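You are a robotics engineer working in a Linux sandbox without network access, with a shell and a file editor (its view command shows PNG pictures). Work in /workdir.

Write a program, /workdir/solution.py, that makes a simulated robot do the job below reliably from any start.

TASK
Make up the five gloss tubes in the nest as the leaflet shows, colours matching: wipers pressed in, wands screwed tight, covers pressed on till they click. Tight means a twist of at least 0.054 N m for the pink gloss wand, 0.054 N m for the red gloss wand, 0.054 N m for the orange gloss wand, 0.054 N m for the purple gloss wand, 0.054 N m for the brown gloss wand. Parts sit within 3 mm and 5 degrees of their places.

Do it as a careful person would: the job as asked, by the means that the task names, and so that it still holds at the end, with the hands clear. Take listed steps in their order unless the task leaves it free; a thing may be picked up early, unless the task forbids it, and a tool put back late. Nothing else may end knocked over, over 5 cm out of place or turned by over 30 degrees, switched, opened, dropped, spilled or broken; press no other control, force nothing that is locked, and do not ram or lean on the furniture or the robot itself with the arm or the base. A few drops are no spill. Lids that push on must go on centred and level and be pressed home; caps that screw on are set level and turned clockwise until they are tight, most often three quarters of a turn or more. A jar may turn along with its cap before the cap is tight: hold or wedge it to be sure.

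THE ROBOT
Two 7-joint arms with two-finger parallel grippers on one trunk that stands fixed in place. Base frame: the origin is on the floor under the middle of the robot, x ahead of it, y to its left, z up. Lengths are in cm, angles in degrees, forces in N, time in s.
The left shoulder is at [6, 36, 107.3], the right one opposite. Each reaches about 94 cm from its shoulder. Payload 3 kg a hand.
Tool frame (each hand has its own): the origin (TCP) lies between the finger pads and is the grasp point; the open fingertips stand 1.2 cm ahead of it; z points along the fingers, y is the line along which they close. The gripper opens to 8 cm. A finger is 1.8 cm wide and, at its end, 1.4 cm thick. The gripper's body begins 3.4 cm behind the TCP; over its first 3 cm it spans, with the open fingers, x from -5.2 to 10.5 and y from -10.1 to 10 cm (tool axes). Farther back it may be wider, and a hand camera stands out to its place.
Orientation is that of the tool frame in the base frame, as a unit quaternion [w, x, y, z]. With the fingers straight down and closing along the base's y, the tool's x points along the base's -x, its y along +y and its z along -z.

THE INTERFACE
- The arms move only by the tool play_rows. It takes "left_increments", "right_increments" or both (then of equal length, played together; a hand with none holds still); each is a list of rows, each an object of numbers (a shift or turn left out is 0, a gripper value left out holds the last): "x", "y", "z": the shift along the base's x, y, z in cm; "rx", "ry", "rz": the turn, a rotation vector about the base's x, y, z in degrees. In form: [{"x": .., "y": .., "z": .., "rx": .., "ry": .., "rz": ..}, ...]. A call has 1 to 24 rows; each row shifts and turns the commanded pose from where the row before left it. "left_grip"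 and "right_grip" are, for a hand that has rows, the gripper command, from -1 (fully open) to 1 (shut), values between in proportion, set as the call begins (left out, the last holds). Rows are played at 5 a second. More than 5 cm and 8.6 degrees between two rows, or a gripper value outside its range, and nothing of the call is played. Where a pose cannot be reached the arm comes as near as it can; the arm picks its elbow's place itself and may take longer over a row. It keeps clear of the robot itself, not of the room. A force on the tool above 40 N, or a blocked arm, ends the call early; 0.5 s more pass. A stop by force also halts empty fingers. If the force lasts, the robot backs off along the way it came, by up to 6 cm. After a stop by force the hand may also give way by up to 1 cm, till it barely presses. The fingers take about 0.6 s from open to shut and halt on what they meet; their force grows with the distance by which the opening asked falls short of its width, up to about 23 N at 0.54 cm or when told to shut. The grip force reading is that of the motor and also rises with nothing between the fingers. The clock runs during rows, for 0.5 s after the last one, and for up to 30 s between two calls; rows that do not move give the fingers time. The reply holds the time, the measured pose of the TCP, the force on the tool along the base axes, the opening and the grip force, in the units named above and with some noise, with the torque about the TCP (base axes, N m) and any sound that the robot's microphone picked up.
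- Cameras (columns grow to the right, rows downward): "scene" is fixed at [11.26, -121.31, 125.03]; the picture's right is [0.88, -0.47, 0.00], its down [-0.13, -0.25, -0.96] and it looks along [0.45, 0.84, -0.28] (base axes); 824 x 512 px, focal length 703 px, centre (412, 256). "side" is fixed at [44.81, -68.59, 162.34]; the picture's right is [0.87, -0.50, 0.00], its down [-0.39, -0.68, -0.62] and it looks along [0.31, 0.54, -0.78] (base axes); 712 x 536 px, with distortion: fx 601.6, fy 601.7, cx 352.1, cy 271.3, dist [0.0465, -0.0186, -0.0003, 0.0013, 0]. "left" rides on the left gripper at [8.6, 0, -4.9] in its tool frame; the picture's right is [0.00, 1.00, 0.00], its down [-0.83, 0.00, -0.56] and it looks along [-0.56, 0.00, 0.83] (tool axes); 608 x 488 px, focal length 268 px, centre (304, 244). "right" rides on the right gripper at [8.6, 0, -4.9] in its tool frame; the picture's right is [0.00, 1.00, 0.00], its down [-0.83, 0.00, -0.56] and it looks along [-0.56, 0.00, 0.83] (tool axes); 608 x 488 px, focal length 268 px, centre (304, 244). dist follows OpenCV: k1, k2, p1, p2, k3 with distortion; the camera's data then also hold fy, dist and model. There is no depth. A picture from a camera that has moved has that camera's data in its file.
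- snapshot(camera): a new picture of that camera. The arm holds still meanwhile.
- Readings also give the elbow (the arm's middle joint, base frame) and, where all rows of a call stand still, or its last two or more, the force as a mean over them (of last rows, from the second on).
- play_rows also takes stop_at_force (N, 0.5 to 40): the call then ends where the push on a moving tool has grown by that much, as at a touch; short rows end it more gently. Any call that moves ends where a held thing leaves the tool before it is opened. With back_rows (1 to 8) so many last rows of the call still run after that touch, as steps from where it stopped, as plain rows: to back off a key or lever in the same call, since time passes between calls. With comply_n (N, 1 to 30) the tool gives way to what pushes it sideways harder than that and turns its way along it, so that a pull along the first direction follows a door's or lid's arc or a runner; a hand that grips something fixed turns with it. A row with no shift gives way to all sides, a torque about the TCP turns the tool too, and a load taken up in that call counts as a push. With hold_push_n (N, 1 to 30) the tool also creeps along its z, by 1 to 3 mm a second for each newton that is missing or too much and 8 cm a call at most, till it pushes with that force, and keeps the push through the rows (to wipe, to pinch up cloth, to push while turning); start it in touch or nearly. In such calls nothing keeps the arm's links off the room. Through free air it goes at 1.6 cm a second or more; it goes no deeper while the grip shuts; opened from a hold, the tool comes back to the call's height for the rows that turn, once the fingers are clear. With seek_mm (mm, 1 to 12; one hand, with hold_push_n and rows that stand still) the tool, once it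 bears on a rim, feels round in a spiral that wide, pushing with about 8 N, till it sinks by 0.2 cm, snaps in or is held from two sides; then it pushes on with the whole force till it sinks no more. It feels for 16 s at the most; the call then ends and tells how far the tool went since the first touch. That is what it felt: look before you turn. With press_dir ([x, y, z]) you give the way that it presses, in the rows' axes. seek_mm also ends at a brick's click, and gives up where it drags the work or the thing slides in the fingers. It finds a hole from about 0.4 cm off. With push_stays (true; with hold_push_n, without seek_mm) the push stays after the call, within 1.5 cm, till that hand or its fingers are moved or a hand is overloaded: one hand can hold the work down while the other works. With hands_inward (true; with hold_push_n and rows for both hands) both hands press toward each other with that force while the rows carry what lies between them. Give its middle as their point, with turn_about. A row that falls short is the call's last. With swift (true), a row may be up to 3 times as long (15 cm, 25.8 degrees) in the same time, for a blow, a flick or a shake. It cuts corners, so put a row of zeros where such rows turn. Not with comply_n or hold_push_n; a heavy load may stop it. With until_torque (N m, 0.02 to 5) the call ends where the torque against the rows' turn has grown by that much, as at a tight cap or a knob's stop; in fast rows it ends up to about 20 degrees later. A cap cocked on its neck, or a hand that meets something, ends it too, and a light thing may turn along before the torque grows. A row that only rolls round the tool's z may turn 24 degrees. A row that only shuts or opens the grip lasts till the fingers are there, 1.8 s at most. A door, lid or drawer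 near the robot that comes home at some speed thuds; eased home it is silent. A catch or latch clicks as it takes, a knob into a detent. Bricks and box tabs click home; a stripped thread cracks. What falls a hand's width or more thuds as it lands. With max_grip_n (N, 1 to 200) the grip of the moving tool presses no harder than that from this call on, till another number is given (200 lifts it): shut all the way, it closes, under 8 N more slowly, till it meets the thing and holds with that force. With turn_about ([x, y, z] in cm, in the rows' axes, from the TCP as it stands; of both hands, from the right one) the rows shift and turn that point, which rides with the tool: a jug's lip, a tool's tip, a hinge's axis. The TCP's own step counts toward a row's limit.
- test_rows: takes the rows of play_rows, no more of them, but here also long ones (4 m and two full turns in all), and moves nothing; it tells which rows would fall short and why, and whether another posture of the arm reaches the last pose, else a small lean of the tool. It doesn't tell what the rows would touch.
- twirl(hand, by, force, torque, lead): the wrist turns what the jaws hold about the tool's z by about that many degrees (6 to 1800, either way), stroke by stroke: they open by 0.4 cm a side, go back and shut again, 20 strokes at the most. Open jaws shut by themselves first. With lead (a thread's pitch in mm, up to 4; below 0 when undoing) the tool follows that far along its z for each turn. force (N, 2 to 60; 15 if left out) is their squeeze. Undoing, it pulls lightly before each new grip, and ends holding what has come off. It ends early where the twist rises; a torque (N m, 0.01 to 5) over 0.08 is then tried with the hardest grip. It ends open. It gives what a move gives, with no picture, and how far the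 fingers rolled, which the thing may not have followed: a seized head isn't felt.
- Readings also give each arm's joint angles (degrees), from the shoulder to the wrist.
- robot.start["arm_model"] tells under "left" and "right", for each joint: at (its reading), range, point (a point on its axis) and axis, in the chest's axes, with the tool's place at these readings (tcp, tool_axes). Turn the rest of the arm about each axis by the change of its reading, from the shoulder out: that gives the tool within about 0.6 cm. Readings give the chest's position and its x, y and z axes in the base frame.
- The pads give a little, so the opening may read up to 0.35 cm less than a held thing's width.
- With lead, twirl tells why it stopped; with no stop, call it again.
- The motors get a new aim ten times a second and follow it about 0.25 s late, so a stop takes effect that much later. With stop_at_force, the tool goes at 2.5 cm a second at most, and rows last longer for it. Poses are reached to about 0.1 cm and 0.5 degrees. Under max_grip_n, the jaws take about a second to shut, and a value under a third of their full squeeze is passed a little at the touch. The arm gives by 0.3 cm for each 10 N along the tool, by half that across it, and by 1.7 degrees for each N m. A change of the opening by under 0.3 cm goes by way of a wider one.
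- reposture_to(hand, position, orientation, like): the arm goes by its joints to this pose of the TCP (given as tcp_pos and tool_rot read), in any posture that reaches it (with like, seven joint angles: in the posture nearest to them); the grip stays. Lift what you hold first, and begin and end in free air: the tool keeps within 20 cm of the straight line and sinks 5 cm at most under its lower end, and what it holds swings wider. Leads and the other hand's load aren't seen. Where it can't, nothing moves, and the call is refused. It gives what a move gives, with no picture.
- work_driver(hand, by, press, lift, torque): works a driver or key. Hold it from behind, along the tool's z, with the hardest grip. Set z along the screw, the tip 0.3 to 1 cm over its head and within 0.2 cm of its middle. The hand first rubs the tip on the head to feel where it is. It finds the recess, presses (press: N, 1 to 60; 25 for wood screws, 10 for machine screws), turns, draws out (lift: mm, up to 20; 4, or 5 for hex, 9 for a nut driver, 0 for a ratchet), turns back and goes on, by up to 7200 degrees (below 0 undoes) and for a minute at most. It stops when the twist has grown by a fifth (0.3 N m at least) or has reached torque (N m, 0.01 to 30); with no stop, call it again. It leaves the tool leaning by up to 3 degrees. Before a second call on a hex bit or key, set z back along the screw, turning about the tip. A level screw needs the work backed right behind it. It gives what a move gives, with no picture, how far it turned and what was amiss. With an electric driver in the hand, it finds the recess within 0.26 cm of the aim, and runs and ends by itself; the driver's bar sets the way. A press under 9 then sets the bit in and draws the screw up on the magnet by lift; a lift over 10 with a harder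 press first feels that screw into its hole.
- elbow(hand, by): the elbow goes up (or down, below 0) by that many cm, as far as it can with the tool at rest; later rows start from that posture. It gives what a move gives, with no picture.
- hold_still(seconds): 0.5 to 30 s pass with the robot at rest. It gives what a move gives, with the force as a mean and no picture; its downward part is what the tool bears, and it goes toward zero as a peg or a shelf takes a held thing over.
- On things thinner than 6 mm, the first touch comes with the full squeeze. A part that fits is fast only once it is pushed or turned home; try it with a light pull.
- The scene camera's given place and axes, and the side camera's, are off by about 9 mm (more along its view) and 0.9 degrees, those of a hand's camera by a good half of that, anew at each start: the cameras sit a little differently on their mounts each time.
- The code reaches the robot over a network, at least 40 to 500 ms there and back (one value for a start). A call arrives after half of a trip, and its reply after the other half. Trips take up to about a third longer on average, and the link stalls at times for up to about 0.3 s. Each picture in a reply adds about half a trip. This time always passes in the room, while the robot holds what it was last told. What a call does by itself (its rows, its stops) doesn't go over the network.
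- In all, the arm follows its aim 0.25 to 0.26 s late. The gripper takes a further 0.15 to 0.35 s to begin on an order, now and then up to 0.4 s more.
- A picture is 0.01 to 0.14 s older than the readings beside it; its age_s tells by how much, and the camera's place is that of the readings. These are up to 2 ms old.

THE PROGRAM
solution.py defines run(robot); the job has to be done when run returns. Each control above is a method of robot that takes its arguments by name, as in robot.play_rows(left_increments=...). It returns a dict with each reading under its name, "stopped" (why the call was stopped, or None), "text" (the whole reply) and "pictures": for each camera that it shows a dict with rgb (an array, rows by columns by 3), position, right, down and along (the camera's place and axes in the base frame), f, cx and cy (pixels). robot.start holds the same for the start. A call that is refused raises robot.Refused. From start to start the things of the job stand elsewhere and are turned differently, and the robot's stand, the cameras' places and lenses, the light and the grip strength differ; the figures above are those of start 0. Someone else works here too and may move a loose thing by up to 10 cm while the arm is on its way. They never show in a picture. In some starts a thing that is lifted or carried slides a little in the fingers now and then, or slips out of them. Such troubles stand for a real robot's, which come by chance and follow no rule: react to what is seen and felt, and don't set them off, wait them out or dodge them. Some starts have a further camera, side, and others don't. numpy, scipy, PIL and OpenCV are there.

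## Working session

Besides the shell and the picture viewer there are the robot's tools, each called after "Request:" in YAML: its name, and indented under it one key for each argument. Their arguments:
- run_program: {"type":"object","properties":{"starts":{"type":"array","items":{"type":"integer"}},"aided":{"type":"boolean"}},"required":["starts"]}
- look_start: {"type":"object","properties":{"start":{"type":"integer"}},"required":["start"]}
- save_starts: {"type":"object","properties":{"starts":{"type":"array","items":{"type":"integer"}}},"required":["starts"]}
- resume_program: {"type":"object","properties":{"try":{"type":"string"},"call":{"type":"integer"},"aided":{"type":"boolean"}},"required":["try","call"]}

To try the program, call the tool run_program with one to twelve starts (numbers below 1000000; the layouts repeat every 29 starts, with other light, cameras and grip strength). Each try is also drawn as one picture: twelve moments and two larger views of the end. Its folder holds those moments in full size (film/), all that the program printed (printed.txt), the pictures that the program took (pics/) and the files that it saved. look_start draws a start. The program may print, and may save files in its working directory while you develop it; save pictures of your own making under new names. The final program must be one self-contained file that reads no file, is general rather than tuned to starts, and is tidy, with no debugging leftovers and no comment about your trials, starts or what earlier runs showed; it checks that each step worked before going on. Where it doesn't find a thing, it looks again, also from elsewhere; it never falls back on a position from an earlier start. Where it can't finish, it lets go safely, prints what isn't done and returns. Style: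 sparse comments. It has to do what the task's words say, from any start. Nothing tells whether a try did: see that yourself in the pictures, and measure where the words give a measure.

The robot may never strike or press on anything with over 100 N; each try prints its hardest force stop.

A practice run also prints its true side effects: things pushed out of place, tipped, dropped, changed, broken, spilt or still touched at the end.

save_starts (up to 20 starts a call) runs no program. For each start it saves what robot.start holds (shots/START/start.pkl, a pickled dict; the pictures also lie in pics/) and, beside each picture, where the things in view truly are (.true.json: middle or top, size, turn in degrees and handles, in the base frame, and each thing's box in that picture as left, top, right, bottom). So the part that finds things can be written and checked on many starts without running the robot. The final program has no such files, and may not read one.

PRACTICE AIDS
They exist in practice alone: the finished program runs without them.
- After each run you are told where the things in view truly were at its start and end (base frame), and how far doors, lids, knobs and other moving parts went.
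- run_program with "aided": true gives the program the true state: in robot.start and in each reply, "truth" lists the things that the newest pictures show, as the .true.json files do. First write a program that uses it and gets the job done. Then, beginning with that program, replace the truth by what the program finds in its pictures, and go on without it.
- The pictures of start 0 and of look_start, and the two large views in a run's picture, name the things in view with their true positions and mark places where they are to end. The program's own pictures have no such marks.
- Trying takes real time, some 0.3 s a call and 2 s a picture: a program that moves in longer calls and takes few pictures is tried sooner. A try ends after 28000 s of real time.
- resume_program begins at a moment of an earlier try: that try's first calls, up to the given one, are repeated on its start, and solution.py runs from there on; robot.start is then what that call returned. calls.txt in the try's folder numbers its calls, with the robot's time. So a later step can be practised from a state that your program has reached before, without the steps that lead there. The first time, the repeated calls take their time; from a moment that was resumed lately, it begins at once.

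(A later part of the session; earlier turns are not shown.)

```bash
cd /workdir && cat src/50_plan.py src/60_cell.py
```

```text
# ---------------------------------------------------------------- choosing grasps

@dataclass
class Plan:
    cost: float
    arm: Arm
    held: Pose  # the part in the tool's frame
    source: Pose  # the part's poses, written with the tool's yaw
    target: Pose
    opening: float
    skew: float = 0.0  # the poses are turned by this much from the true ones

    @property
    def tools(self):
        return self.source.carrier(self.held), self.target.carrier(self.held)


def facings(kind, pose):
    """The same pose, written with each yaw at which the fingers can close on the part."""
    if not pose.plumb:
        return [pose, Pose(pose.pos, pose.yaw + 180, -pose.lean)]
    return [Pose(pose.pos, pose.yaw + turn, pose.lean) for turn in range(0, 360, 90 if kind is TUBE else 15)]


def facing_like(kind, pose, yaw):
    return min(facings(kind, pose), key=lambda facing: abs(wrap(facing.yaw - yaw)))


def holds(kind, lean):
    """Ways to hold a part that leans so, with their costs: mid-pad, or near a corner to clear the ground."""
    grip = kind.length - kind.grip if abs(lean) > 150 and kind is not WAND else kind.grip
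    for tool_lean in (0, 10, -10, 20, -20, 28, -28, 36, -36, 45, -45, 54):
        for across in (0.0, 0.4, -0.4):
            point = (across, 0, -max(kind.pad + 0.1, 0.65) if across else -kind.pad)
            slant = wrap(lean - tool_lean)
            yield abs(across) * 2, Pose(Pose(point, 0, slant).out(-grip * UP), 0, slant)


def best_plan(arms, part, target, opening, around_source, around_target, ceiling):
    """The cheapest way to take the part to the target in one grasp, or None."""
    kind = part.kind

    def options(arm, poses, held):
        found = []
        for pose in poses:
            tool = pose.carrier(held)
            if abs(tool.lean) < (47 if kind is WIPER else 62) and not arm.is_barred(tool):
                strain = max(arm.strain(tool.at_height(z)) for z in np.linspace(tool.pos[2], ceiling + kind.length, 3))
                found.append((abs(tool.lean) / 12 + (tool.lean / 45) ** 4 + strain, pose))
        return sorted((option for option in found if option[0] < math.inf), key=lambda option: option[0])

    def cheapest(found, held, obstacles):
        least, choice = math.inf, None
        for cost, pose in found:
            if cost < least:
                cost += crowding(pose.carrier(held), opening, obstacles)
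                if cost < least:
                    least, choice = cost, pose
        return least, choice

    candidates = []
    sources, targets = facings(kind, part.pose), facings(kind, target)
    for arm, lean in itertools.product(arms, {source.lean for source in sources}):
        for cost, held in holds(kind, lean):
            picks = options(arm, [source for source in sources if source.lean == lean], held)
            places = picks and options(arm, targets, held)
            if places:
                candidates.append((cost + picks[0][0] + places[0][0], cost, arm, held, picks, places))
    best = Plan(math.inf, None, None, None, None, opening)
    for bound, cost, arm, held, picks, places in sorted(candidates, key=lambda candidate: candidate[0]):
        if bound < best.cost and crowding(ORIGIN, opening, replace(part, pose=held).boxes()) < math.inf:
            pick_cost, source = cheapest(picks, held, around_source)
            place_cost, place = cheapest(places, held, around_target) if source else (math.inf, None)
            if cost + pick_cost + place_cost < best.cost:
                best = Plan(cost + pick_cost + place_cost, arm, held, source, place, opening)
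    return best if best.arm else None


# ---------------------------------------------------------------- the work cell

SURVEY = [(-12, 14, 27, 0, 0), (-8, 36, 22, 0, 15), (2, 24, 19, 50, 0), (-2, 7, 15, 0, -15),
          (-2, 8, 22, -90, 10), (0, 40, 22, -90, 0), (-3, 30, 20, -170, 0), (0, 8, 17, -180, 22)]
SEEN, FOUND = 0.35, 0.5  # least agreement with the pictures, at an expected place and at a new one


class Cell:
    """What is where, and how to get about without touching it."""

    def __init__(self, robot):
        readings = dict(robot.start)
        self.arms = [Arm(robot, name, readings) for name in ("left", "right")]
        self.parts = [Part(kind, "white" if kind is WIPER else colour)
                      for kind in KINDS for colour in COLOURS]
        self.board = None
        self.surveys = 0

    def others(self, *apart):
        loads = [arm.load for arm in self.arms]
        return [part for part in self.parts if part.pose and part not in apart and part not in loads]

    def column(self, slot):
        return [part for part in self.parts if slot is not None and part.slot == slot]

    def blockers(self, *apart):
        return furniture(self.board) + [part.boxes()[0] for part in self.others(*apart)]

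    def obstacles(self, *apart):
        fixed = furniture(self.board) + [Box(self.board, *shape) for shape in PRESS + PEGS]
        return fixed + [box for part in self.others(*apart) for box in part.boxes()]

    def ground(self, point):
        tops = [box.pose.pos[2] + box.half[2] for box in supports(self.board)
                if (np.abs(box.pose.into(point)[:2]) < box.half[:2]).all()]
        return max([top for top in tops if top < point[2]], default=self.board.pos[2] + BENCH[1][2])

    @property
    def ceiling(self):
        """The height above which nothing stands."""
        tops = [part.pose.out(part.kind.length * UP)[2] for part in self.others()]
        return max(tops + [self.board.pos[2] + 8.2]) + 1.2

    def flying(self, arm, pose):
        """The pose, raised as far as needed for hand and load to pass over everything."""
        points = hand_skin(3.0)[0]
        if arm.load:
            points = np.r_[points, arm.held.out(np.concatenate(arm.load.kind.solids + [[(0, 0, 0)]]))]
        return pose.raised(max(0.0, self.ceiling - pose.out(points)[:, 2].min()))

    def route(self, arm, goal):
        """Up, across and down to the goal; by way of the board's middle where the straight way is barred."""
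        start, obstacles = arm.pose, furniture(self.board) + [Box(self.board, *PRESS[1])]
        middle = self.board.out((-3, 10 * arm.side, 16))
        ways = [[start, goal], [start, Pose(middle, start.yaw), Pose(middle, goal.yaw), goal]]
        if max(abs(start.lean), abs(goal.lean)) > 25 and len(arm.between(start, goal, 100)) > 9:
            ways.reverse()
        for way, extra in itertools.product(ways, (0, 3, 7)):
            poses = [pose for a, b in zip(way, way[1:]) for pose in [a] + arm.between(a, b, 6, 12)]
            height = extra + max(self.flying(arm, pose.at_height(0)).pos[2] for pose in poses)
            poses, corners = ([pose.at_height(max(height, pose.pos[2])) for pose in group] for group in (poses, way))
            if all(crowding(pose, 3.0, obstacles) < math.inf for pose in poses[1:]) and arm.can_follow(corners + [goal]):
                return corners + [goal]
        return None

    def park(self, arm):
        if np.linalg.norm(arm.pose.pos - arm.rest.pos) > 2:
            route = self.route(arm, arm.rest)
            arm.move(*route or [self.flying(arm, arm.pose).raised(8)])
            if np.abs(np.subtract(arm.readings[arm.name + "_joint angles"], arm.posture))[[2, 4]].max() > 45 or not route:
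                arm.reposture()

    def make_room(self, arm):
        for other in self.arms:
            if other is not arm:
                self.park(other)

    def fly(self, arm, goal, width=None):
        """Takes the arm to a pose in free air; tells whether there was a way."""
        self.make_room(arm)
        route = arm.strain(goal) + crowding(goal, 3.0, furniture(self.board)) < math.inf and self.route(arm, goal)
        if route:
            arm.move(*route, width=width)
        return bool(route)

    def hover(self, arm, tool, width=None):
        if not self.fly(arm, self.flying(arm, tool), width):
            raise Setback(f"the {arm.name} arm has no way there")

    def rise(self, arm):
        arm.move(self.flying(arm, arm.pose), step=1.5)

    def survey(self):
        """Pictures of the whole bench, each time from other places."""
        shift = Pose((0, 0, 0), 137 * self.surveys).out((4, 0, 0)) * (self.surveys > 0)
        self.surveys += 1
        views = []
        for arm in self.arms:
            for x, y, z, yaw, lean in SURVEY:
                if self.fly(arm, Pose(self.board.out((x, y * arm.side, z)) + shift, self.board.yaw + yaw * arm.side, lean), 3.0):
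                    views.append(arm.look())
        return views

    def find_board(self):
        views = [arm.look() for arm in self.arms]
        self.board = guess_board(views)
        for ahead in (45, 60):
            if self.board is None:
                for arm in self.arms:
                    arm.move(arm.pose.at_height(115), Pose((ahead, 22 * arm.side, 115), 0, 10))
                    views.append(arm.look())
                self.board = guess_board(views)
        if self.board is None:
            raise Setback("the board was not found")
        views = self.survey()
        self.board, misfit = calibrate(views, self.board, (3, 2, 1.2, 0.6, 0.25, 0.12, 0.08))
        if misfit > 0.4:
            raise Setback("the board could not be measured")
        balance_white(views, self.board)
        return views

    def missing(self, colour):
        return [part for part in self.parts if part.colour == colour and part.pose is None]

    def shown(self, part, views):
        blockers = self.blockers(part, *self.column(part.slot))
        return agreement(part, best_views(views, part.middle, blockers, 5), blockers) > SEEN

    def identify(self, views):
        """Gives a place to each part that has none, where the pictures show it."""
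        for pin in self.board.out(WIPER_PINS):
            free = all(np.linalg.norm(part.pose.pos - pin) > 1 for part in self.others())
            if free and self.missing("white") and self.shown(Part(WIPER, "white", Pose(pin)), views):
                self.missing("white")[0].pose = Pose(pin)
        for colour in filter(self.missing, [*COLOURS, "white"]):
            missing, known = self.missing(colour), [box for part in self.others() for box in part.boxes(0.2)]
            lumps = white_specks(views, self.board, known) if colour == "white" else coloured_lumps(views, colour, self.board, known)
            fits = {part.kind: [explain(part, lump, views, self.blockers(), self.ground) for lump in lumps]
                    for part in {part.kind: part for part in missing}.values()}
            scores = np.reshape([score for part in missing for score, _ in fits[part.kind]], (len(missing), len(lumps)))
            for row, column in zip(*linear_sum_assignment(-scores)):
                if scores[row, column] > FOUND:
                    missing[row].pose = fits[missing[row].kind][column][1].pose

    def search(self):
        """Looks the bench over again, for lost parts and for moved ones."""
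        for _ in range(2):
            views = self.survey()
            for part in self.others():
                if not part.fast and not self.shown(part, views):
                    part.pose = part.slot = None
            self.identify(views)
            if all(part.pose for part in self.parts):
                break

    def look_over(self, arm, tool, point, width=None, all_round=False):
        """Pictures from above the point, or all round it, and from above the tool's pose, where the arm stays."""
        hover = self.flying(arm, tool)
        shifts = Pose((0, 0, 0), hover.yaw).out([(7, 0, 0), (-5, 0, 0), (3, 7, 0), (3, -7, 0), (0, 7, 0), (0, -7, 0), (0, 0, 6)])
        stands = sorted((hover.shifted(shift) for shift in shifts),
                        key=lambda pose: np.linalg.norm((pose.out(CAMERA) - point)[:2]))
        views = []
        for stand in stands:
            fresh = all(np.linalg.norm(stand.pos - view.tool.pos) > 4 for view in views)
            if fresh and len(views) < (4 if all_round else 1) and self.fly(arm, stand, width):
                views.append(arm.look())
        self.hover(arm, tool, width)
        return views + [arm.look()]
```

```bash
cd /workdir && cat src/70_job.py
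```

```text
# ---------------------------------------------------------------- the job

NUDGES = [(0, 0)] * 3 + [(0.1, 0), (-0.1, 0), (0, 0.1), (0, -0.1), (0.22, 0), (-0.22, 0), (0.36, 0), (-0.36, 0)]
TIGHT_NM = 0.054
SKEWS = (0, 20, -20, 40, -40, 60, -60, 90)
TRIES = 4
CLEAR = 0.15  # a place to put a part down is planned this far above the board
GIVE = 0.07  # how far the hand backs off after a touch


class Job(Cell):
    def place(self, slot, height):
        return Pose(self.board.out(POCKETS[slot]) + height * UP, self.board.yaw)

    def spares(self, kind, slot):
        colour = "white" if kind is WIPER else list(COLOURS)[slot]
        return [part for part in self.others() if part.kind is kind and part.colour == colour and part.slot is None]

    def plan(self, part, target, slot=None, source=None, skew=0):
        """The best single grasp; with a skew, the jaws open wide and pinch the part at that angle."""
        before, after = (replace(part, pose=pose).turned(skew) for pose in (source or part.pose, target))
        opening, around = (part.kind.width + 2, self.obstacles()) if skew else (part.kind.width + JAW_GAP, self.obstacles(part))
        plan = best_plan(self.arms, before, after.pose, opening, around, self.obstacles(part, *self.column(slot)), self.ceiling)
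        return plan and replace(plan, skew=skew)

    def free_places(self, part, yaw, lean):
        """Poses with this yaw and lean in which the part has room on the board."""
        raised = [box for box in self.obstacles(part) if box.corners()[:, 2].max() > self.board.pos[2] + 0.1]
        turned = part.centred((0, 0, 0), yaw, lean).pose
        turned = turned.raised(CLEAR - turned.out(np.concatenate(part.kind.solids + [[(0, 0, 0)]]))[:, 2].min())
        axis = turned.out(np.linspace(0, part.kind.length, 5)[:, None] * UP)
        for xs, ys in itertools.product(((-11, -9, -7), (10, 12)), ((-4, 0, 4), (-14, -11, -8), (8, 11, 14))):
            spots = self.board.out([(x, y, 0) for x in xs for y in ys])
            room = np.min([box.distance(spots[:, None] + axis) for box in raised], (0, 2))
            if room.max() > 2.2:
                yield turned.shifted(spots[room.argmax()])

    def plan_stopover(self, part, slot, skew):
        """A way to put the part down where one grasp can fit it, or at least where it is easier to take."""
        kind, lean = part.kind, part.pose.lean
        if not self.plan(part, part.pose, skew=skew):
            return None
        if skew:
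            leans = {lean: lean}  # as it is let go, and as it settles
        elif abs(lean) > 150:
            leans = {abs(lean) - 65: 90}
        elif kind is WIPER:
            leans = {max(abs(lean) - 65, 0): 0}
        else:
            leans = {rest: rest for rest in [0] * (kind is not WAND) + [90] * (abs(lean) > 25 or kind is WAND)}
        best, least = None, math.inf
        for let_go, settled in leans.items():
            for heading in range(0, 360, 45) if let_go else (0,):
                for stop in self.free_places(part, self.board.yaw + heading, let_go):
                    rest = Pose(stop.pos - CLEAR * UP, stop.yaw, settled)
                    direct = self.plan(part, self.place(slot, kind.seat), slot, rest)
                    onward = direct or (skew or abs(lean) > 150) and self.plan(part, rest, source=rest)
                    cost = onward.cost + 20 * (not direct) if onward else math.inf
                    first = cost < least and self.plan(part, stop, skew=skew)
                    if first and first.cost + cost < least:
                        best, least = first, first.cost + cost
        return best

    def choose(self, kind, slot, skews):
        """A part for the slot, a plan that the arm can follow, and whether that ends in the slot."""
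        if not self.spares(kind, slot):
            raise Setback("it was not found")
        for _ in range(12):
            plans = [(self.plan(part, self.place(slot, kind.seat), slot), part) for part in self.spares(kind, slot)]
            direct, part = min(plans, key=lambda pair: pair[0].cost if pair[0] else math.inf)
            plan = direct or next(filter(None, (self.plan_stopover(part, slot, skew) for skew in skews)), None)
            if not plan:
                break
            self.make_room(plan.arm)
            beyond = [tool for tool in plan.tools if not self.route(plan.arm, tool)]
            if not beyond:
                return part, plan, bool(direct)
            plan.arm.barred += beyond
        raise Setback("no hand can get at it")

    def measure(self, part, views):
        """Corrects the part's pose from close pictures; tells whether they show it there."""
        blockers = self.blockers(part)
        fit = fit_part(part, views, blockers, freedom_of(part), (min(0.35, part.kind.length / 5), 0.15, 0.08, 0.08))
        seen = agreement(fit, views, blockers) > SEEN and np.linalg.norm(fit.middle - part.middle) < 0.8
        part.pose = fit.pose if seen else None
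        return seen

    def pick(self, part, plan):
        arm, kind = plan.arm, part.kind
        if not self.measure(part, self.look_over(arm, plan.tools[0], part.middle, plan.opening, not part.pose.plumb)):
            raise Setback("it is no longer where it was")
        source, part.pose = facing_like(kind, part.turned(plan.skew).pose, plan.source.yaw), None
        tool = source.carrier(plan.held)
        arm.move(tool.at_height(arm.pose.pos[2]))
        if arm.feel(tool.raised(0.6), 5, 0.5) or arm.feel(tool, 5, 0.2) and arm.pose.pos[2] > tool.pos[2] + 0.25:
            arm.barred.append(tool)
            raise Setback("the fingers met something")
        arm.grasp(kind.squeeze)
        if not kind.width - 0.5 < arm.opening < plan.opening - JAW_GAP + 0.15:
            arm.jaws(plan.opening + 0.3)
            raise Setback("the fingers did not close on it")
        part.pose = source
        arm.load, arm.held = part, Pose(arm.pose.into(source.pos) * (1, 0, 1), 0, source.lean - arm.pose.lean)
        arm.move(tool.raised(1.2), step=0.4)
        arm.move(self.flying(arm, tool), step=1.5)

    def let_go(self, arm):
        part, arm.load = arm.load, None
        part.pose = arm.pose.carrying(arm.held)
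        arm.jaws(max(part.kind.width, arm.opening) + JAW_GAP)
        self.rise(arm)

    def put_down(self, arm, target):
        part, tool = arm.load, target.carrier(arm.held)
        self.hover(arm, tool)
        if arm.feel(tool.raised(1.8), 4, 0.4):
            raise Setback("the place to put it down is taken")
        arm.feel(tool.raised(-0.5), 2.5, 0.1)
        self.let_go(arm)
        part.pose = target.raised(-CLEAR)

    def insert(self, part, slot, plan):
        arm, kind, seat = plan.arm, part.kind, plan.target
        depth = kind.mouth - kind.seat
        if kind is WIPER:
            self.hover(arm, seat.carrier(arm.held))
        else:
            arm.held = pose_in_hand(part, arm.held, self.look_over(arm, seat.carrier(arm.held), seat.pos))
        for nudge in NUDGES:
            tool = Pose(seat.out((*nudge, 0)), seat.yaw).carrier(arm.held)
            stages = [(depth + 0.8, 0.5), (depth + 0.3, 0.2), (depth - 0.5, 0.1)] + [(0.4, 0.3)] * (depth > 1) + [(-0.3, 0.1)]
            touched = any(arm.feel(tool.raised(height), kind.push, step) for height, step in stages)
            last = depth + 0.05
            while touched and 0.2 < arm.pose.pos[2] - tool.pos[2] < last - 0.1:
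                last = arm.pose.pos[2] - tool.pos[2]
                touched = arm.feel(arm.pose.at_height(tool.pos[2] - 0.3), 1.4 * kind.push, 0.15)
            if arm.pose.pos[2] - tool.pos[2] < min(0.4 * depth, 0.8):
                self.let_go(arm)
                part.pose, part.slot = self.place(slot, kind.seat), slot
                return
            arm.move(arm.pose.at_height(max(arm.pose.pos[2], tool.pos[2] + depth) + 0.7), step=0.5)
        raise Setback("it would not go in")

    def bring(self, kind, slot, skews):
        """Sets a part of this kind into the slot, by way of stopovers if one grasp cannot."""
        for _ in range(5):
            part, plan, direct = self.choose(kind, slot, skews)
            self.pick(part, plan)
            for arm in self.arms:
                arm.heard = ""
            if direct:
                self.insert(part, slot, plan)
                return
            self.put_down(plan.arm, plan.target)
            if plan.skew or plan.target.lean % 90:
                part.pose = None
                self.search()
        raise Setback("it could not be stood up")

    def stand_over(self, part, height, opening):
        """Brings an upright hand over a part in the nest; gives the arm and its pose at that height in the slot."""
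        obstacles, spot = self.obstacles(*self.column(part.slot)), self.place(part.slot, height).pos
        tools = [(arm, Pose(spot, arm.pose.yaw + turn)) for arm in self.arms for turn in range(0, 360, 30)]

        def cost(arm, tool):
            return arm.strain(tool) + crowding(tool, opening, obstacles) + len(arm.between(arm.pose, tool)) / 10

        for arm, tool in sorted(tools, key=lambda pair: cost(*pair))[:6]:
            if self.fly(arm, self.flying(arm, tool), opening):
                return arm, tool
        raise Setback("no hand gets over it")

    def press(self, part, force):
        """Presses on the part's top with shut fingers; gives how far it stands proud."""
        arm, tool = self.stand_over(part, part.kind.home + part.kind.length + 1.2, 0.0)
        arm.jaws(0)
        arm.feel(tool.raised(-1.0), force, 0.12)
        proud = arm.pose.pos[2] - tool.pos[2] - GIVE
        self.rise(arm)
        return proud

    def is_tight(self, arm):
        """Turns the cap on a little with a light grip, and feels whether it resists."""
        slack = arm.twist()
        arm.jaws(0, 12)
        for _ in range(6):
            arm.play([np.array([0, 0, 0, 0, 0, -1.5])] * 2 + STILL)
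            tight = arm.twist() - slack > 1.6 * TIGHT_NM
            if tight:
                break
        arm.jaws(WAND.width + JAW_GAP)
        return tight

    def screw(self, part):
        arm, tool = self.stand_over(part, WAND.seat + WAND.grip + 0.5, WAND.width + JAW_GAP)
        if arm.feel(tool.raised(1.0), 5, 0.4) or arm.feel(tool, 5, 0.3):
            raise Setback("the fingers met something")
        for _ in range(4):
            arm.twirl(900)
            tight = self.is_tight(arm)
            if tight:
                break
            arm.move(tool.raised(-0.2))
        self.rise(arm)
        return tight

    def snapped(self):
        return any(word in arm.heard for arm in self.arms for word in ("snap", "click"))

    def fasten(self, part):
        """Screws or presses the part home, and checks its height."""
        kind = part.kind
        if kind is WAND and not self.screw(part):
            raise Setback("it does not get tight")
        for force in (8, 18, 28):
            proud = self.press(part, force)
            if abs(proud) < 0.25 and (kind in (TUBE, WAND) or self.snapped()):
                part.pose, part.fast = self.place(part.slot, kind.home), True
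                return
            if abs(proud) > 0.6:
                break
        raise Setback("it does not go home")

    def put_back(self, arm):
        """Frees the hand: its load goes where it came from, or else to a free place."""
        part, now = arm.load, arm.pose.carrying(arm.held)
        for target in [part.pose, *self.free_places(part, now.yaw, now.lean)]:
            if arm.load:
                with suppress(Setback):
                    self.put_down(arm, target)
        if arm.load:
            raise Setback(f"the {part} could not be put back")
        part.pose = None

    def clear_hands(self):
        for arm in self.arms:
            with suppress(Setback):
                self.rise(arm)
            if arm.load:
                self.put_back(arm)

    def fit_all(self, kind):
        level = KINDS.index(kind)
        awkward_first = sorted(reversed(range(len(POCKETS))),
                               key=lambda slot: all(part.pose.plumb for part in self.spares(kind, slot)))
        for attempt, slot in itertools.product(range(TRIES), awkward_first):
            if sum(part.fast for part in self.column(slot)) == level:
                try:
                    if len(self.column(slot)) == level:
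                        self.bring(kind, slot, SKEWS if attempt else SKEWS[:1])
                    self.fasten(self.column(slot)[-1])
                except Setback as setback:
                    print(f"{list(COLOURS)[slot]} {kind.name}: {setback}")
                    self.clear_hands()
                    self.search()

    def inspect(self):
        views = self.survey()
        for part in self.others():
            if part.fast and part.kind in (TUBE, COVER):
                part.fast = self.shown(part, views)

    def work(self):
        self.identify(self.find_board())
        if not all(part.pose for part in self.parts):
            self.search()
        for kind in KINDS:
            self.fit_all(kind)
        self.inspect()

    def finish(self):
        for arm in self.arms if self.board else ():
            with suppress(Setback):
                if arm.load:
                    arm.feel(arm.pose.at_height(self.board.pos[2]), 3, 0.3)
                    self.let_go(arm)
                self.park(arm)
        undone = [f"{colour} {kind.name}" for slot, colour in enumerate(COLOURS) for kind in KINDS
                  if not any(part.fast and part.kind is kind for part in self.column(slot))]
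        print(f"Not done: {', '.join(undone)}." if undone else "All five tubes are made up.")


def run(robot):
    job = Job(robot)
    try:
        job.work()
    except Setback as setback:
        print(f"Stopped: {setback}")
    job.finish()
```

```bash
cd /workdir && ls && ls dev && cat dev/tail.py dev/force_tail.py dev/tr.py dev/ev.py dev/off.py dev/ed.py && ls -d tries/* runs/* 2>/dev/null | tail -30
```

```text
dev
pics
runs
shots
solution.py
src
start0
trace.txt
view
ba0.py
ba1.py
base.py
cal0.pkl
col.pkl
drop_tail.py
drops.py
ed.py
ev.py
force_tail.py
hand_data.py
job0.pkl
job1.pkl
job10.pkl
job13.pkl
job15.pkl
job18.pkl
job20.pkl
job21.pkl
job25.pkl
job26.pkl
job6.pkl
job9.pkl
lash_tail.py
mkjobs.py
mont.py
off.py
reach_tail.py
stats.py
survey_tail.py
t_cal.py
t_cal2.py
t_cal3.py
t_col.py
t_cov.py
t_find.py
t_hand.py
t_id.py
t_id2.py
t_mask.py
t_plan.py
t_reach.py
t_shape.py
t_stop.py
t_wgrip.py
t_wip.py
t_wire.py
tail.py
tools_show.py
tr.py
truth.py
wire.py
wire_model.py


# ======== development wrappers
import pickle as _pk, time as _time, traceback as _tb
np.set_printoptions(precision=2, suppress=True, linewidth=200)
_LOG, _EV, _N, _CTX, _TRUTH, _OUT = [], [], [0], [''], {}, open('trace.txt', 'w')
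def _say(*a):
    print(*a, file=_OUT); _OUT.flush()
_call = Arm.call
def _c(self, control, **k):
    _N[0] += 1
    r = _call(self, control, **k)
    _loads = [str(a.load) for a in _JOB[0].arms]
    for t in r.get('truth') or []:
        n = t['name'].replace(' gloss', '')
        if n != 'wiper':
            o = _TRUTH.get(n); _TRUTH[n] = t
            if o and n not in _loads and (np.abs(np.subtract(o['centre'], t['centre'])).max() > .25 or abs(o['tilt'] - t['tilt']) > 4):
                _say(f"!MOVED #{_N[0]} {n} {o['centre']} {o['tilt']} -> {t['centre']} {t['tilt']}")
    W = [t for t in r.get('truth') or [] if t['name'] == 'wiper']
    if W:
        t = min(W, key=lambda t: np.linalg.norm(self.pose.pos - t['centre']))
        _TRUTH.pop('white wiper', None)
        if self.load and np.linalg.norm(self.pose.pos - t['centre']) < 2.3: _TRUTH['white wiper'] = t
    if control == 'snapshot':
        p = dict(r['pictures'][k['camera']]); p['rgb'] = cv2.imencode('.png', p['rgb'])[1]
        j = _JOB[0]
        _LOG.append(dict(p, cam=k['camera'], tag=_CTX[0], n=_N[0], mount=self.mount.copy(), white=self.white.copy(),
                         board=j.board and (j.board.pos, j.board.yaw),
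                         held=self.load and (str(self.load), self.held.pos, self.held.lean),
                         parts=[(str(q), q.pose and (q.pose.pos, q.pose.yaw, q.pose.lean), q.slot) for q in j.parts],
                         readings={a: b for a, b in self.readings.items() if a not in ('pictures', 'text')}))
        _say(f'   #{_N[0]} pic {len(_LOG) - 1}')
    elif control == 'hold_still':
        _say(f'   #{_N[0]} still', self.readings[self.name + '_torque'])
    elif control == 'test_rows':
        if 'short' in r['text']: _say(f'   #{_N[0]} test', r['text'][:200])
    else:
        h = self.name; R = self.readings
        extra = [l for l in r['text'].split('\n') if not l.startswith(('left_', 'right_', 'chest', 'time')) and 'joints allow' not in l]
        opts = {a: b for a, b in k.items() if 'incr' not in a and a != 'hand'}
        inh = ''
        if self.load and str(self.load) in _TRUTH:
            t = _TRUTH[str(self.load)]; inh = f"inhand {self.pose.into(t['centre']) - self.held.out(UP * self.load.kind.length / 2)} tilt {t['tilt']}"
        _say(f"   #{_N[0]} t{R['time']} {h[0]} {control[:5]} {len(k.get(h + '_increments', []))} {list(opts.values())} {self.pose.pos} {self.pose.yaw:.1f} {self.pose.lean:.1f} F{R[h + '_force']} T{R[h + '_torque'][2]} o{self.opening}", *extra, inh)
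    return r
Arm.call = _c
_JOB = [None]
def _wrap(cls, name):
    f = getattr(cls, name)
    def g(self, *a, **k):
        _JOB[0] = self
        old = _CTX[0]; _CTX[0] = name + ' ' + ' '.join(str(x) for x in a if isinstance(x, (Part, int)))
        d = ''
        for x in a:
            if isinstance(x, Plan):
                s, t = x.source.carrier(x.held), x.target.carrier(x.held)
                d = f'{x.arm.name} skew {x.skew} cost {x.cost:.1f} from {s.pos} {s.yaw:.0f} {s.lean:.0f} to {t.pos} {t.yaw:.0f} {t.lean:.0f}'
        if name not in ('measure', 'choose', 'fasten'): _say(f'>{_CTX[0]} {d}')
        before = a[0].pose if name == 'measure' else None
        lost = [p for p in self.parts if not p.pose]
        try:
            r = f(self, *a, **k)
        except Setback as e:
            _say(f'!{_CTX[0]}: {e}'); raise
        finally:
            _CTX[0] = old
        if name == 'measure' and r:
            p = a[0]; t = _TRUTH.get(str(p))
            _say(f'=measure {p} {r} agree {agreement(p, a[1], self.blockers(p, *a[2:])):.2f} at {p.pose.pos} {p.pose.yaw:.1f} {p.pose.lean:.1f} moved {p.pose.pos - before.pos} {p.pose.yaw - before.yaw:.1f}', f"err {p.pose.out(UP * p.kind.length / 2) - t['centre']}" if t else '')
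        if name in ('press', 'screw', 'sight'): _say(f'={name} {np.round(np.float64(r), 2)}')
        if name == 'identify':
            for p in lost: _say('=', p, p.pose and f'{self.board.into(p.pose.pos)} {p.pose.yaw:.0f} {p.pose.lean:.0f}')
        return r
    setattr(cls, name, g)
for _n in 'work find_board survey identify search pick insert put_down press screw measure plan_stopover put_back inspect choose fasten'.split():
    if hasattr(Job, _n): _wrap(Job, _n)
_pih = pose_in_hand
def pose_in_hand(part, held, views):
    r = _pih(part, held, views)
    if r is not held: _say(f'!SLID {part} {held.into(r.pos)} {r.lean - held.lean:.1f}')
    return r
_run = run
def run(robot):
    try:
        _run(robot)
    except Exception:
        _tb.print_exc(file=_OUT); print(_tb.format_exc()[-200:])
    print('fast', ''.join(str(sum(p.fast for p in _JOB[0].column(s))) for s in range(5)), 'cpu', round(_time.process_time()))
    _OUT.flush(); _pk.dump(_LOG, open('log.pkl', 'wb'))
_RNG, _TODO, _DROP = [None], [], [False]
_ins = Job.insert
def _insert(self, part, slot, plan):
    key = next((t for t in _TODO if t[1:] == (part.kind.name, slot)), None)
    if key:
        _TODO.remove(key); _say(f'!FORCED {key}')
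        if key[0] == 'drop': _DROP[0] = True
        else:
            a, k, rng = plan.arm, part.kind, _RNG[0]; l = a.held.lean + rng.normal() * 6
            a.held = Pose(Pose(a.held.out(k.grip * UP) + a.pose.axes[2] * rng.uniform(.3, 1), 0, l).out(-k.grip * UP), 0, l)
    return _ins(self, part, slot, plan)
Job.insert = _insert
_play = Arm.play
def _p(self, rows, width=None, **o):
    if _DROP[0] and self.load and len(rows) > 4:
        _DROP[0] = False; k = int(_RNG[0].integers(0, len(rows) - 3))
        if k: _play(self, rows[:k])
        self.load.pose, self.load = None, None
        _play(self, rows[k:k + 4] + STILL, 3.5)
        raise Setback('dropped on purpose')
    return _play(self, rows, width, **o)
Arm.play = _p
_run2 = run
def run(robot):
    rng = _RNG[0] = np.random.default_rng(int(abs(robot.start['left_tcp_pos'][0]) * 100))
    _TODO.extend(('drop', 'wiper', int(s)) for s in rng.choice(5, 2, replace=False))
    for k in ('tube', 'wand', 'cover'):
        a, b = rng.choice(5, 2, replace=False)
        _TODO.append(('slide', k, int(b)))
        if rng.random() < .7: _TODO.append(('drop', k, int(a)))
    _run2(robot)
import sys,re
# usage: tr.py run [section regex] [occurrence] ; without regex: summary
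L=[l for l in open(f'/workdir/runs/{sys.argv[1]}/trace.txt').read().splitlines() if l]
def short(l):
    l=re.sub(r'stopped in row (\d+) \(\w+ hand\): the force on the tool changed by as much as was asked; the commanded pose[^;]*?(?= heard| inhand|$)',r'TOUCH\1',l)
    l=re.sub(r'stops so far: \d+, the hardest at \d+ N','',l).replace('play_ ','').replace('the commanded pose is now the measured one','').replace(', ',',')
    return re.sub(r' +',' ',l).replace('[ ','[').replace(' ]',']')[:int(__import__('os').environ.get('W',260))]
if len(sys.argv)==2:
    for l in L:
        if l[0] in '>!' or l.startswith('=measure'): print(short(l))
elif sys.argv[2].isdigit():
    n=0
    for l in L:
        m=re.match(r' +#(\d+)',l)
        if m: n=int(m[1])
        if int(sys.argv[2])<=n<=int(sys.argv[3]): print(short(l))
else:
    n=0;on=False
    for l in L:
        if l[0]=='>':
            on=bool(re.search(sys.argv[2],l)); n+=on
            if len(sys.argv)>3: on=on and str(n) in sys.argv[3:]
        if on and not re.search(r'play_ 2 \[\]',l): print(short(l))
import sys,re,glob,numpy as np
# events: setbacks, true moves, jumps of the in-hand truth, tries per insertion
for d in sorted(glob.glob(f'/workdir/runs/{sys.argv[1]}*')):
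    print('==',d.split('/')[-1]); ctx='';prev=None;tries=[]
    for l in open(d+'/trace.txt'):
        l=l.rstrip()
        if not l: continue
        if l[0]=='>':
            ctx=l[1:26]
            if l.startswith('>pick'): prev=None
        if l[0]=='!' and not (ctx.startswith(('screw','press')) and 'MOVED' in l and ' '.join(ctx.split()[1:3]) in l): print('  ',l[:170])
        m=re.search(r'#(\d+) .*inhand \[(.*?)\] tilt (\d+)',l)
        if m:
            v=np.array(m[2].split(),float)
            if np.abs(v-(0 if prev is None else prev)).max()>.19: print('   inhand',m[1],ctx,prev,v,'tilt',m[3],'TOUCH' if 'stopped' in l else '')
            prev=v
        if l.startswith('=measure') and 'err' in l:
            e=np.array(re.search(r'err \[(.*?)\]',l)[1].split(),float)
            if np.abs(e).max()>.13: print('  ',re.sub(' +',' ',l)[:170])
        if 'heard' in l and 'heard: snap' not in l: print('   SOUND',ctx,l[:12],l[l.index('heard'):][:60])
import glob, sys, pickle, time, json
sys.path.insert(0,'/workdir/dev')
from mont import mont
for f in sorted(glob.glob('/workdir/src/*.py')): exec(compile(open(f).read(),f,'exec'))
np.set_printoptions(precision=2,suppress=True,linewidth=160)

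from truth import things
def load(path):
    L=pickle.load(open(path+'/log.pkl','rb'))
    readings=dict(L[0]['readings'])
    arms={n:Arm(None,n,readings) for n in('left','right')}
    views=[]
    for p in L:
        readings.update(p['readings']); v=View(p,arms[p['cam']]); v.rgb=p['rgb']; v.tag=p.get('tag',''); views.append(v)
    return L,arms,views
def true_things(L):
    out={}
    for p in L:
        for t in p['readings'].get('truth') or []:
            out[(t['name'],tuple(t['centre']) if t['name']=='wiper' else 0)]=t
    return list(out.values())
def true_board(T):
    r=[t for t in T if t['name']=='red gloss wand'][0]['centre']
    return np.array([r[0]+10,r[1]+21.5,75.9])
SURVEYS=[0,1,6,9,10,13,15,18,20,21,25,26]
KIND={k.name:k for k in KINDS}
def true_pose(t):
    k=KIND[t['name'].split()[-1]]
    p=Pose(t['centre'],t['yaw'],t['tilt']); return k,Pose(p.out((0,0,-k.length/2)),p.yaw,p.lean)
def prepared(s):
    L,arms,views=load(f'/workdir/runs/011_start{s}')
    b,m=calibrate(views,guess_board(views[:2]),[3,2,1.2,.6,.25,.12,.08])
    return L,arms,views,b
class _R: pass
def job_for(L,arms,b):
    r=_R(); r.start=L[0]['readings']; j=Job(r); j.arms=list(arms.values()); j.board=b; return j
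def crop(v,part,R=40,z=3,bl=(),c=None):
    u,w=np.clip(v.project(part.middle if c is None else c),R,v.size-R).astype(int)
    im=cv2.resize(v.rgb[w-R:w+R,u-R:u+R],None,fx=z,fy=z,interpolation=cv2.INTER_CUBIC)
    if part:
        for q in outline(v,part.kind,part.pose,bl)[1]: cv2.circle(im,tuple(np.round((q-(u-R,w-R)+.5)*z-.5).astype(int).tolist()),0,(0,255,0),1)
    return im
class Log:
    def __init__(s,run):
        s.L=pickle.load(open(f'/workdir/runs/{run}/log.pkl','rb'))
    def view(s,i):
        p=dict(s.L[i]); p['rgb']=cv2.imdecode(p['rgb'],1); a=Arm(None,p['cam'],dict(p['readings']))
        last=[q for q in s.L if q['cam']==p['cam']][-1]; a.mount,a.white=last['mount'],last['white']
        v=View(p,a); v.rgb=p['rgb']; v.tag=p['tag']; return v
    def job(s,i):
        p=s.L[i]; r=_R(); r.start=p['readings']; j=Job(r); j.board=Pose(*s.L[-1]['board'])
        for q,(n,pose,slot) in zip(j.parts,p['parts']): q.pose=pose and Pose(*pose); q.slot=slot
        return j
    def truth(s,i,name):
        T=[t for t in s.L[i]['readings'].get('truth') or [] if t['name'].replace(' gloss','')==name]
        return T[0] if T else None
    def find(s,tag): return [i for i,p in enumerate(s.L) if __import__('re').search(tag,p['tag'])]
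def named(j,n): return [p for p in j.parts if str(p)==n][0]
def show_fit(v,part,bl,R=70,z=3):
    im=crop(v,part,R,z,bl); u,w=np.clip(v.project(part.middle),R,v.size-R).astype(int)
    for m,c in((measure_outline,(255,255,0)),(measure_rims,(0,255,255))):
        for q in m(v,part,bl,.08)[1]: cv2.circle(im,tuple(np.round((q-(u-R,w-R)+.5)*z-.5).astype(int).tolist()),1,c,-1)
    return im
def saved_job(s):
    rd,b,ps=pickle.load(open(f'/workdir/dev/job{s}.pkl','rb')); r=_R(); r.start=rd; j=Job(r); j.board=Pose(*b)
    for p,q in zip(j.parts,ps): p.pose=Pose(*q)
    return j
def sub(f,a,b):
    f='/workdir/src/'+[x for x in __import__('os').listdir('/workdir/src') if f in x][0]
    s=open(f).read(); assert s.count(a)==1,(f,a,s.count(a)); open(f,'w').write(s.replace(a,b))
def span(f,a,b,new):
    f='/workdir/src/'+[x for x in __import__('os').listdir('/workdir/src') if f in x][0]
    s=open(f).read(); assert s.count(a)==1,(f,a,s.count(a)); i=s.index(a); j=s.index(b,i+1) if b else len(s); open(f,'w').write(s[:i]+new+s[j:])
runs/014_start21
runs/015_start29
runs/015_start30
runs/015_start35
runs/015_start44
runs/015_start47
runs/015_start49
runs/015_start53
runs/015_start57
runs/016_start49
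runs/017_start58
runs/017_start59
runs/017_start63
runs/017_start67
runs/017_start69
runs/017_start72
runs/017_start76
runs/017_start78
runs/017_start80
runs/017_start81
runs/017_start82
runs/017_start86
runs/018_start2
runs/018_start3
runs/018_start4
runs/018_start7
runs/019_start31
runs/019_start32
runs/019_start33
runs/019_start86
```

```bash
cd /workdir && python dev/ev.py 019_start32 | cut -c1-170 | head -70
```

```text
== 019_start32
   inhand 139 pick orange tube left ske [0.05 0.05 0.07] [ 0.71  0.03 -8.47] tilt 0 TOUCH
   !pick orange tube: it slipped out of the fingers
   !FORCED ('drop', 'tube', 1)
   !MOVED #213 red tube [57.8, 18.2, 89.0] 0 -> [56.2, 9.1, 76.9] 90
   !insert red tube 1: dropped on purpose
   inhand 285 pick pink tube left skew  [0.08 0.02 0.13] [-0.01  0.04 -2.53] tilt 2 
   !insert pink tube 0: it slipped out of the fingers
   !MOVED #291 pink tube [62.4, -2.8, 86.3] 1 -> [62.4, -2.8, 82.8] 0
   !FORCED ('slide', 'tube', 2)
   inhand 360 insert orange tube 2 left [0.07 0.01 0.11] [ 0.17  0.02 -0.29] tilt 1 
   !SLID orange tube [ 0.14 -0.03 -0.36] -2.1
   inhand 365 insert orange tube 2 left [ 0.13  0.03 -0.34] [0.13 0.02 0.08] tilt 1 
   !pick red tube: the fingers did not close on it
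   !pick red tube: the fingers did not close on it
   !pick red tube: the fingers did not close on it
   !FORCED ('drop', 'wiper', 2)
   !insert white wiper 2: dropped on purpose
   !FORCED ('drop', 'wand', 3)
   !MOVED #905 purple wand [56.6, -24.1, 90.0] 0 -> [57.5, -14.1, 76.8] 90
   SOUND insert purple wand 3 righ    #905 t135 heard: thud
   !insert purple wand 3: dropped on purpose
   !FORCED ('slide', 'wand', 2)
   inhand 977 insert orange wand 2 righ [0.06 0.04 0.04] [-0.07 -0.02 -0.74] tilt 3 
   !SLID orange wand [-0.39  0.01 -0.75] 3.8
   inhand 982 insert orange wand 2 righ [-0.13  0.02 -0.73] [-0.03 -0.02  0.04] tilt 1 
   !choose 3: no hand can get at it
   !choose 3: no hand can get at it
   !choose 3: no hand can get at it
   !FORCED ('drop', 'cover', 4)
   !insert brown cover 4: dropped on purpose
   !FORCED ('slide', 'cover', 0)
   inhand 1450 insert pink cover 0 left  [-0.    0.02  0.07] [-0.05 -0.03 -0.42] tilt 1 
   !SLID pink cover [-0.08 -0.01 -0.57] 2.0
   inhand 1455 insert pink cover 0 left  [-0.05 -0.02 -0.48] [-0.05  0.07  0.15] tilt 1 
```

```bash
cd /workdir && W=230 python dev/tr.py 019_start32 'pick (pink|orange) tube' | head -80
```

```text
>pick orange tube left skew 0 cost 0.2 from [53.2 -13.98 80.76] -21 0 to [62.5 -5.95 81.53] 270 0
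 #128 t202.3 l 13 [0.275] [59.82 -16.3 86.42] -21.0 0.1 F[-0.4,-0.4,-0.1] T0.05 o2.89 
 #129 pic 26
 #131 t204.4 l 6 [0.275] [53.14 -13.77 86.44] -21.0 -0.0 F[-0.2,0.0,0.4] T0.01 o2.89 
 #132 pic 27
=measure orange tube True agree 0.97 at [53.16 -13.96 75.86] -20.8 0.0 moved [-0.04 0.02 0.] 0.0 err [-0.04 0.04 -0.04]
 #133 t205.8 l 3 [] [53.08 -13.93 86.45] -21.0 0.1 F[0.2,0.2,0.4] T-0.03 o2.89 
 #134 t208.8 l 12 [5] [53.17 -13.96 81.48] -21.0 0.1 F[0.9,-0.3,0.1] T-0.01 o2.89 
 #135 t210.4 l 5 [5] [53.16 -14.03 80.79] -20.5 -0.0 F[-0.4,-0.2,-0.4] T-0.01 o2.89 
 #136 t213.2 l 6 [7,1.0] [53.16 -14.03 80.8] -20.5 -0.0 F[-0.4,-1.1,0.9] T0.01 o2.01 
 #137 t215.0 l 6 [200] [53.16 -14.03 80.8] -20.5 -0.0 F[-0.1,0.0,0.5] T0.01 o1.97 
 #138 t216.6 l 5 [] [53.26 -13.94 81.97] -20.5 -0.0 F[-0.4,-0.2,-0.2] T0.03 o1.97 inhand [0.05 0.05 0.07] tilt 0
 #139 t218.5 l 8 [] [53.14 -13.99 89.31] -20.5 -0.0 F[0.2,0.0,0.5] T0.01 o0.01 stopped in row 7 (left hand): the held thing left the tool; inhand [0.71 0.03 -8.47] tilt 0
!pick orange tube: it slipped out of the fingers
 #140 t219.7 l 3 [] [53.17 -13.97 89.21] -20.5 -0.0 F[-0.1,-0.1,-0.3] T0.02 o0.01 
 #141 t220.9 r 3 [] [37.87 -49.96 110.34] 19.9 0.1 F[0.2,0.2,0.0] T-0.01 o2.99 
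>pick pink tube left skew 0 cost 0.2 from [74.3 13.97 80.73] 366 0 to [62.49 4.05 81.53] 270 0
 #274 t394.1 l 20 [0.275] [81.07 14.8 86.46] 6.4 -0.0 F[0.4,0.2,0.4] T-0.03 o2.98 
 #275 pic 62
 #277 t396.1 l 6 [0.275] [74.19 14.03 86.43] 6.4 -0.0 F[0.1,-0.6,-0.8] T0.02 o2.98 
 #278 pic 63
=measure pink tube True agree 0.96 at [74.25 13.94 75.83] 95.2 0.0 moved [-0.04 -0.03 0.] -1.3 err [-0.05 0.04 -0.07]
 #279 t397.5 l 3 [] [74.22 13.98 86.44] 5.4 -0.0 F[-0.1,0.5,-0.2] T-0.02 o2.98 
 #280 t400.5 l 12 [5] [74.31 13.98 81.44] 4.9 -0.0 F[0.4,-0.3,0.0] T-0.01 o2.98 
 #281 t402.1 l 5 [5] [74.31 13.83 80.75] 4.9 -0.0 F[-0.6,0.3,0.9] T-0.01 o2.98 
 #282 t404.7 l 6 [7,1.0] [74.31 13.83 80.74] 4.9 -0.0 F[-0.5,0.2,0.2] T-0.04 o1.99 
 #283 t406.5 l 6 [200] [74.31 13.83 80.74] 4.9 -0.0 F[-0.5,0.3,-0.2] T-0.02 o1.97 
 #284 t408.3 l 6 [] [74.27 13.88 81.98] 4.8 -0.0 F[0.3,0.4,0.0] T0.03 o1.97 inhand [0.08 0.02 0.13] tilt 0
 #285 t410.5 l 8 [] [74.35 13.96 90.04] 5.3 -0.1 F[-0.7,0.4,0.0] T0.03 o1.89 inhand [-0.01 0.04 -2.53] tilt 2
>pick orange tube left skew 0 cost 2.9 from [54.28 -14.33 81.34] -16 10 to [62.5 -6.46 82.1] 270 10
 #347 t490.2 l 23 [0.275] [61.06 -16.46 89.17] -15.6 10.0 F[0.0,0.1,0.1] T0.0 o2.94 
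 #348 pic 80
 #350 t492.2 l 6 [0.275] [54.29 -14.54 89.17] -15.6 10.0 F[0.3,-0.7,0.1] T0.04 o2.94 
 #351 pic 81
=measure orange tube True agree 0.97 at [53.78 -14.19 75.87] -13.8 0.0 moved [-0.01 0.01 0.] 2.0 err [-0.02 0.01 -0.03]
 #352 t493.6 l 3 [] [54.25 -14.44 89.25] -13.6 9.9 F[-0.4,0.4,0.8] T0.0 o2.94 
 #353 t497.4 l 16 [5] [54.21 -14.35 81.86] -13.6 9.9 F[0.7,-0.1,-1.2] T-0.02 o2.94 
 #354 t498.8 l 4 [5] [54.23 -14.33 81.32] -13.6 9.9 F[-0.6,0.3,-0.3] T0.01 o2.94 
 #355 t501.6 l 6 [7,1.0] [54.23 -14.32 81.29] -13.6 9.9 F[0.3,0.7,0.8] T0.02 o1.99 
 #356 t503.4 l 6 [200] [54.24 -14.32 81.29] -13.6 9.9 F[0.2,0.0,-0.2] T-0.02 o1.97 
 #357 t505.2 l 6 [] [54.2 -14.36 82.4] -13.6 9.9 F[0.2,0.7,0.2] T0.04 o1.97 inhand [0.03 0.06 0.13] tilt 0
 #358 t507.8 l 10 [] [54.28 -14.3 93.12] -13.6 9.9 F[-0.6,-1.0,0.8] T0.02 o1.97 inhand [0.07 0.01 0.11] tilt 0
!FORCED ('slide','tube',2)
>pick pink tube right skew 0 cost 0.1 from [62.42 -2.74 84.02] 85 0 to [62.49 4.05 81.53] 90 0
 #458 t655.5 r 17 [0.275] [63.02 4.29 88.95] 84.8 -0.1 F[-0.8,0.3,-0.8] T0.0 o2.87 
 #459 pic 105
 #461 t657.6 r 6 [0.275] [62.49 -2.66 88.91] 84.8 0.0 F[1.2,0.3,0.7] T-0.02 o2.87 
 #462 pic 106
=measure pink tube True agree 0.97 at [62.47 -2.75 79.1] -4.9 0.0 moved [0.05 -0. -0.01] 0.5 err [-0.03 0.05 0.]
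 #463 t659.0 r 3 [] [62.54 -2.74 88.91] 84.8 0.0 F[-0.3,-0.6,0.9] T0.01 o2.87 
 #464 t661.6 r 10 [5] [62.42 -2.65 84.66] 85.2 -0.1 F[0.2,-0.6,0.0] T-0.03 o2.87 
 #465 t663.2 r 5 [5] [62.49 -2.8 84.01] 85.2 -0.1 F[0.1,-0.4,-0.5] T-0.03 o2.87 
 #466 t666.0 r 6 [7,1.0] [62.49 -2.8 84.02] 85.2 -0.1 F[0.5,-1.0,0.4] T-0.01 o2.0 
 #467 t667.8 r 6 [200] [62.49 -2.8 84.02] 85.2 -0.1 F[-0.7,-0.1,-0.3] T0.01 o1.95 
 #468 t669.3 r 5 [] [62.42 -2.67 85.14] 85.2 -0.1 F[-0.2,-0.2,0.7] T0.0 o1.95 inhand [0.02 0.03 0.08] tilt 0
 #469 t671.1 r 6 [] [62.39 -2.76 90.07] 85.2 -0.1 F[1.0,-1.1,-0.6] T0.03 o1.95 inhand [0.01 -0. 0.05] tilt 0
```

```bash
cd /workdir && for s in 31 86 33; do echo == $s; W=150 python dev/tr.py 019_start$s | grep -n -i -E "wiper|stopover|choose" | grep -v -E "^[0-9]+:>press" | cut -c1-150; done | head -90
```

```text
== 31
27:>pick white wiper left skew 0 cost 3.1 from [80.4 28.66 78.93] 315 -10 to [72.39 -10.84 85.28] 315 -10
28:=measure white wiper True agree 0.96 at [80.5 28.5 77.07] 0.0 0.0 moved [0. -0.07 0.] 0.0 
29:>insert white wiper 4 left skew 0 cost 3.1 from [80.4 28.66 78.93] 315 -10 to [72.39 -10.84 85.28] 315 -10
31:>pick white wiper left skew 0 cost 1.7 from [60.5 28.57 78.94] 270 0 to [72.49 -5.93 85.29] 285 0
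32:=measure white wiper True agree 0.95 at [60.49 28.51 77.07] 0.0 0.0 moved [-0.01 -0.06 0.01] 0.0 
33:!FORCED ('drop','wiper',3)
34:>insert white wiper 3 left skew 0 cost 1.7 from [60.5 28.57 78.94] 270 0 to [72.49 -5.93 85.29] 285 0
35:!insert white wiper 3: dropped on purpose
39:>pick white wiper left skew 0 cost 0.6 from [65.5 28.57 78.94] 270 0 to [72.49 -0.93 85.29] 285 0
40:=measure white wiper True agree 0.95 at [65.49 28.51 77.07] 0.0 0.0 moved [-0.01 -0.06 0.01] 0.0 
41:>insert white wiper 2 left skew 0 cost 0.6 from [65.5 28.57 78.94] 270 0 to [72.49 -0.93 85.29] 285 0
43:>pick white wiper left skew 0 cost 0.3 from [70.5 28.57 78.94] 270 0 to [72.49 4.07 85.29] 285 0
44:=measure white wiper True agree 0.95 at [70.48 28.52 77.07] 0.0 0.0 moved [-0.02 -0.05 0.01] 0.0 
45:!FORCED ('drop','wiper',1)
46:>insert white wiper 1 left skew 0 cost 0.3 from [70.5 28.57 78.94] 270 0 to [72.49 4.07 85.29] 285 0
47:!insert white wiper 1: dropped on purpose
51:>pick white wiper left skew 0 cost 0.3 from [75.5 28.56 78.94] 270 0 to [72.49 9.07 85.29] 300 0
52:=measure white wiper True agree 0.96 at [75.48 28.52 77.07] 0.0 0.0 moved [-0.03 -0.05 0.01] 0.0 
53:>insert white wiper 0 left skew 0 cost 0.3 from [75.5 28.56 78.94] 270 0 to [72.49 9.07 85.29] 300 0
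55:>pick white wiper left skew 0 cost 2.1 from [61.8 24.11 77.76] 270 0 to [72.49 -5.93 85.29] 285 0
56:=measure white wiper True agree 0.95 at [61.76 24.05 75.88] 0.0 0.0 moved [-0.04 -0.05 0.] 0.0 
57:>insert white wiper 3 left skew 0 cost 2.1 from [61.8 24.11 77.76] 270 0 to [72.49 -5.93 85.29] 285 0
59:>pick white wiper left skew 0 cost 1.4 from [71.91 16.74 77.84] 270 0 to [72.39 4.45 85.39] 285 0
60:=measure white wiper True agree 0.91 at [71.86 16.42 75.86] 0.0 0.0 moved [-0.06 0.08 0.] 0.0 
61:>insert white wiper 1 left skew 0 cost 1.4 from [71.91 16.74 77.84] 270 0 to [72.39 4.45 85.39] 285 0
62:!insert white wiper 1: it slipped out of the fingers
66:>plan_stopover white wiper 1 0 
67:>plan_stopover white wiper 1 20 
68:>plan_stopover white wiper 1 -20 
69:>plan_stopover white wiper 1 40 
70:>plan_stopover white wiper 1 -40 
71:>plan_stopover white wiper 1 60 
72:>plan_stopover white wiper 1 -60 
73:>plan_stopover white wiper 1 90 
74:!choose 1: no hand can get at it
78:>plan_stopover white wiper 1 0 
79:>plan_stopover white wiper 1 20 
80:>plan_stopover white wiper 1 -20 
81:>plan_stopover white wiper 1 40 
82:>plan_stopover white wiper 1 -40 
83:>plan_stopover white wiper 1 60 
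84:>plan_stopover white wiper 1 -60 
85:>plan_stopover white wiper 1 90 
86:!choose 1: no hand can get at it
116:>plan_stopover orange wand 2 0 
117:>plan_stopover orange wand 2 20 
118:>plan_stopover orange wand 2 -20 
119:>plan_stopover orange wand 2 40 
120:>plan_stopover orange wand 2 -40 
121:>plan_stopover orange wand 2 60 
122:>plan_stopover orange wand 2 -60 
123:>plan_stopover orange wand 2 90 
124:!choose 2: no hand can get at it
128:>plan_stopover orange wand 2 0 
129:>plan_stopover orange wand 2 20 
130:>plan_stopover orange wand 2 -20 
131:>plan_stopover orange wand 2 40 
132:>plan_stopover orange wand 2 -40 
133:>plan_stopover orange wand 2 60 
134:>plan_stopover orange wand 2 -60 
135:>plan_stopover orange wand 2 90 
136:!choose 2: no hand can get at it
140:>plan_stopover orange wand 2 0 
141:>plan_stopover orange wand 2 20 
142:>plan_stopover orange wand 2 -20 
143:>plan_stopover orange wand 2 40 
144:>plan_stopover orange wand 2 -40 
145:>plan_stopover orange wand 2 60 
146:>plan_stopover orange wand 2 -60 
147:>plan_stopover orange wand 2 90 
148:!choose 2: no hand can get at it
== 86
32:>plan_stopover orange tube 2 0 
33:>plan_stopover orange tube 2 20 
34:>plan_stopover orange tube 2 -20 
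35:>plan_stopover orange tube 2 40 
36:>plan_stopover orange tube 2 -40 
37:>plan_stopover orange tube 2 60 
38:>plan_stopover orange tube 2 -60 
39:>plan_stopover orange tube 2 90 
40:!choose 2: no hand can get at it
44:>plan_stopover orange tube 2 0 
45:>plan_stopover orange tube 2 20 
46:>plan_stopover orange tube 2 -20 
47:>plan_stopover orange tube 2 40 
48:>plan_stopover orange tube 2 -40 
49:>plan_stopover orange tube 2 60 
50:>plan_stopover orange tube 2 -60 
51:>plan_stopover orange tube 2 90 
```

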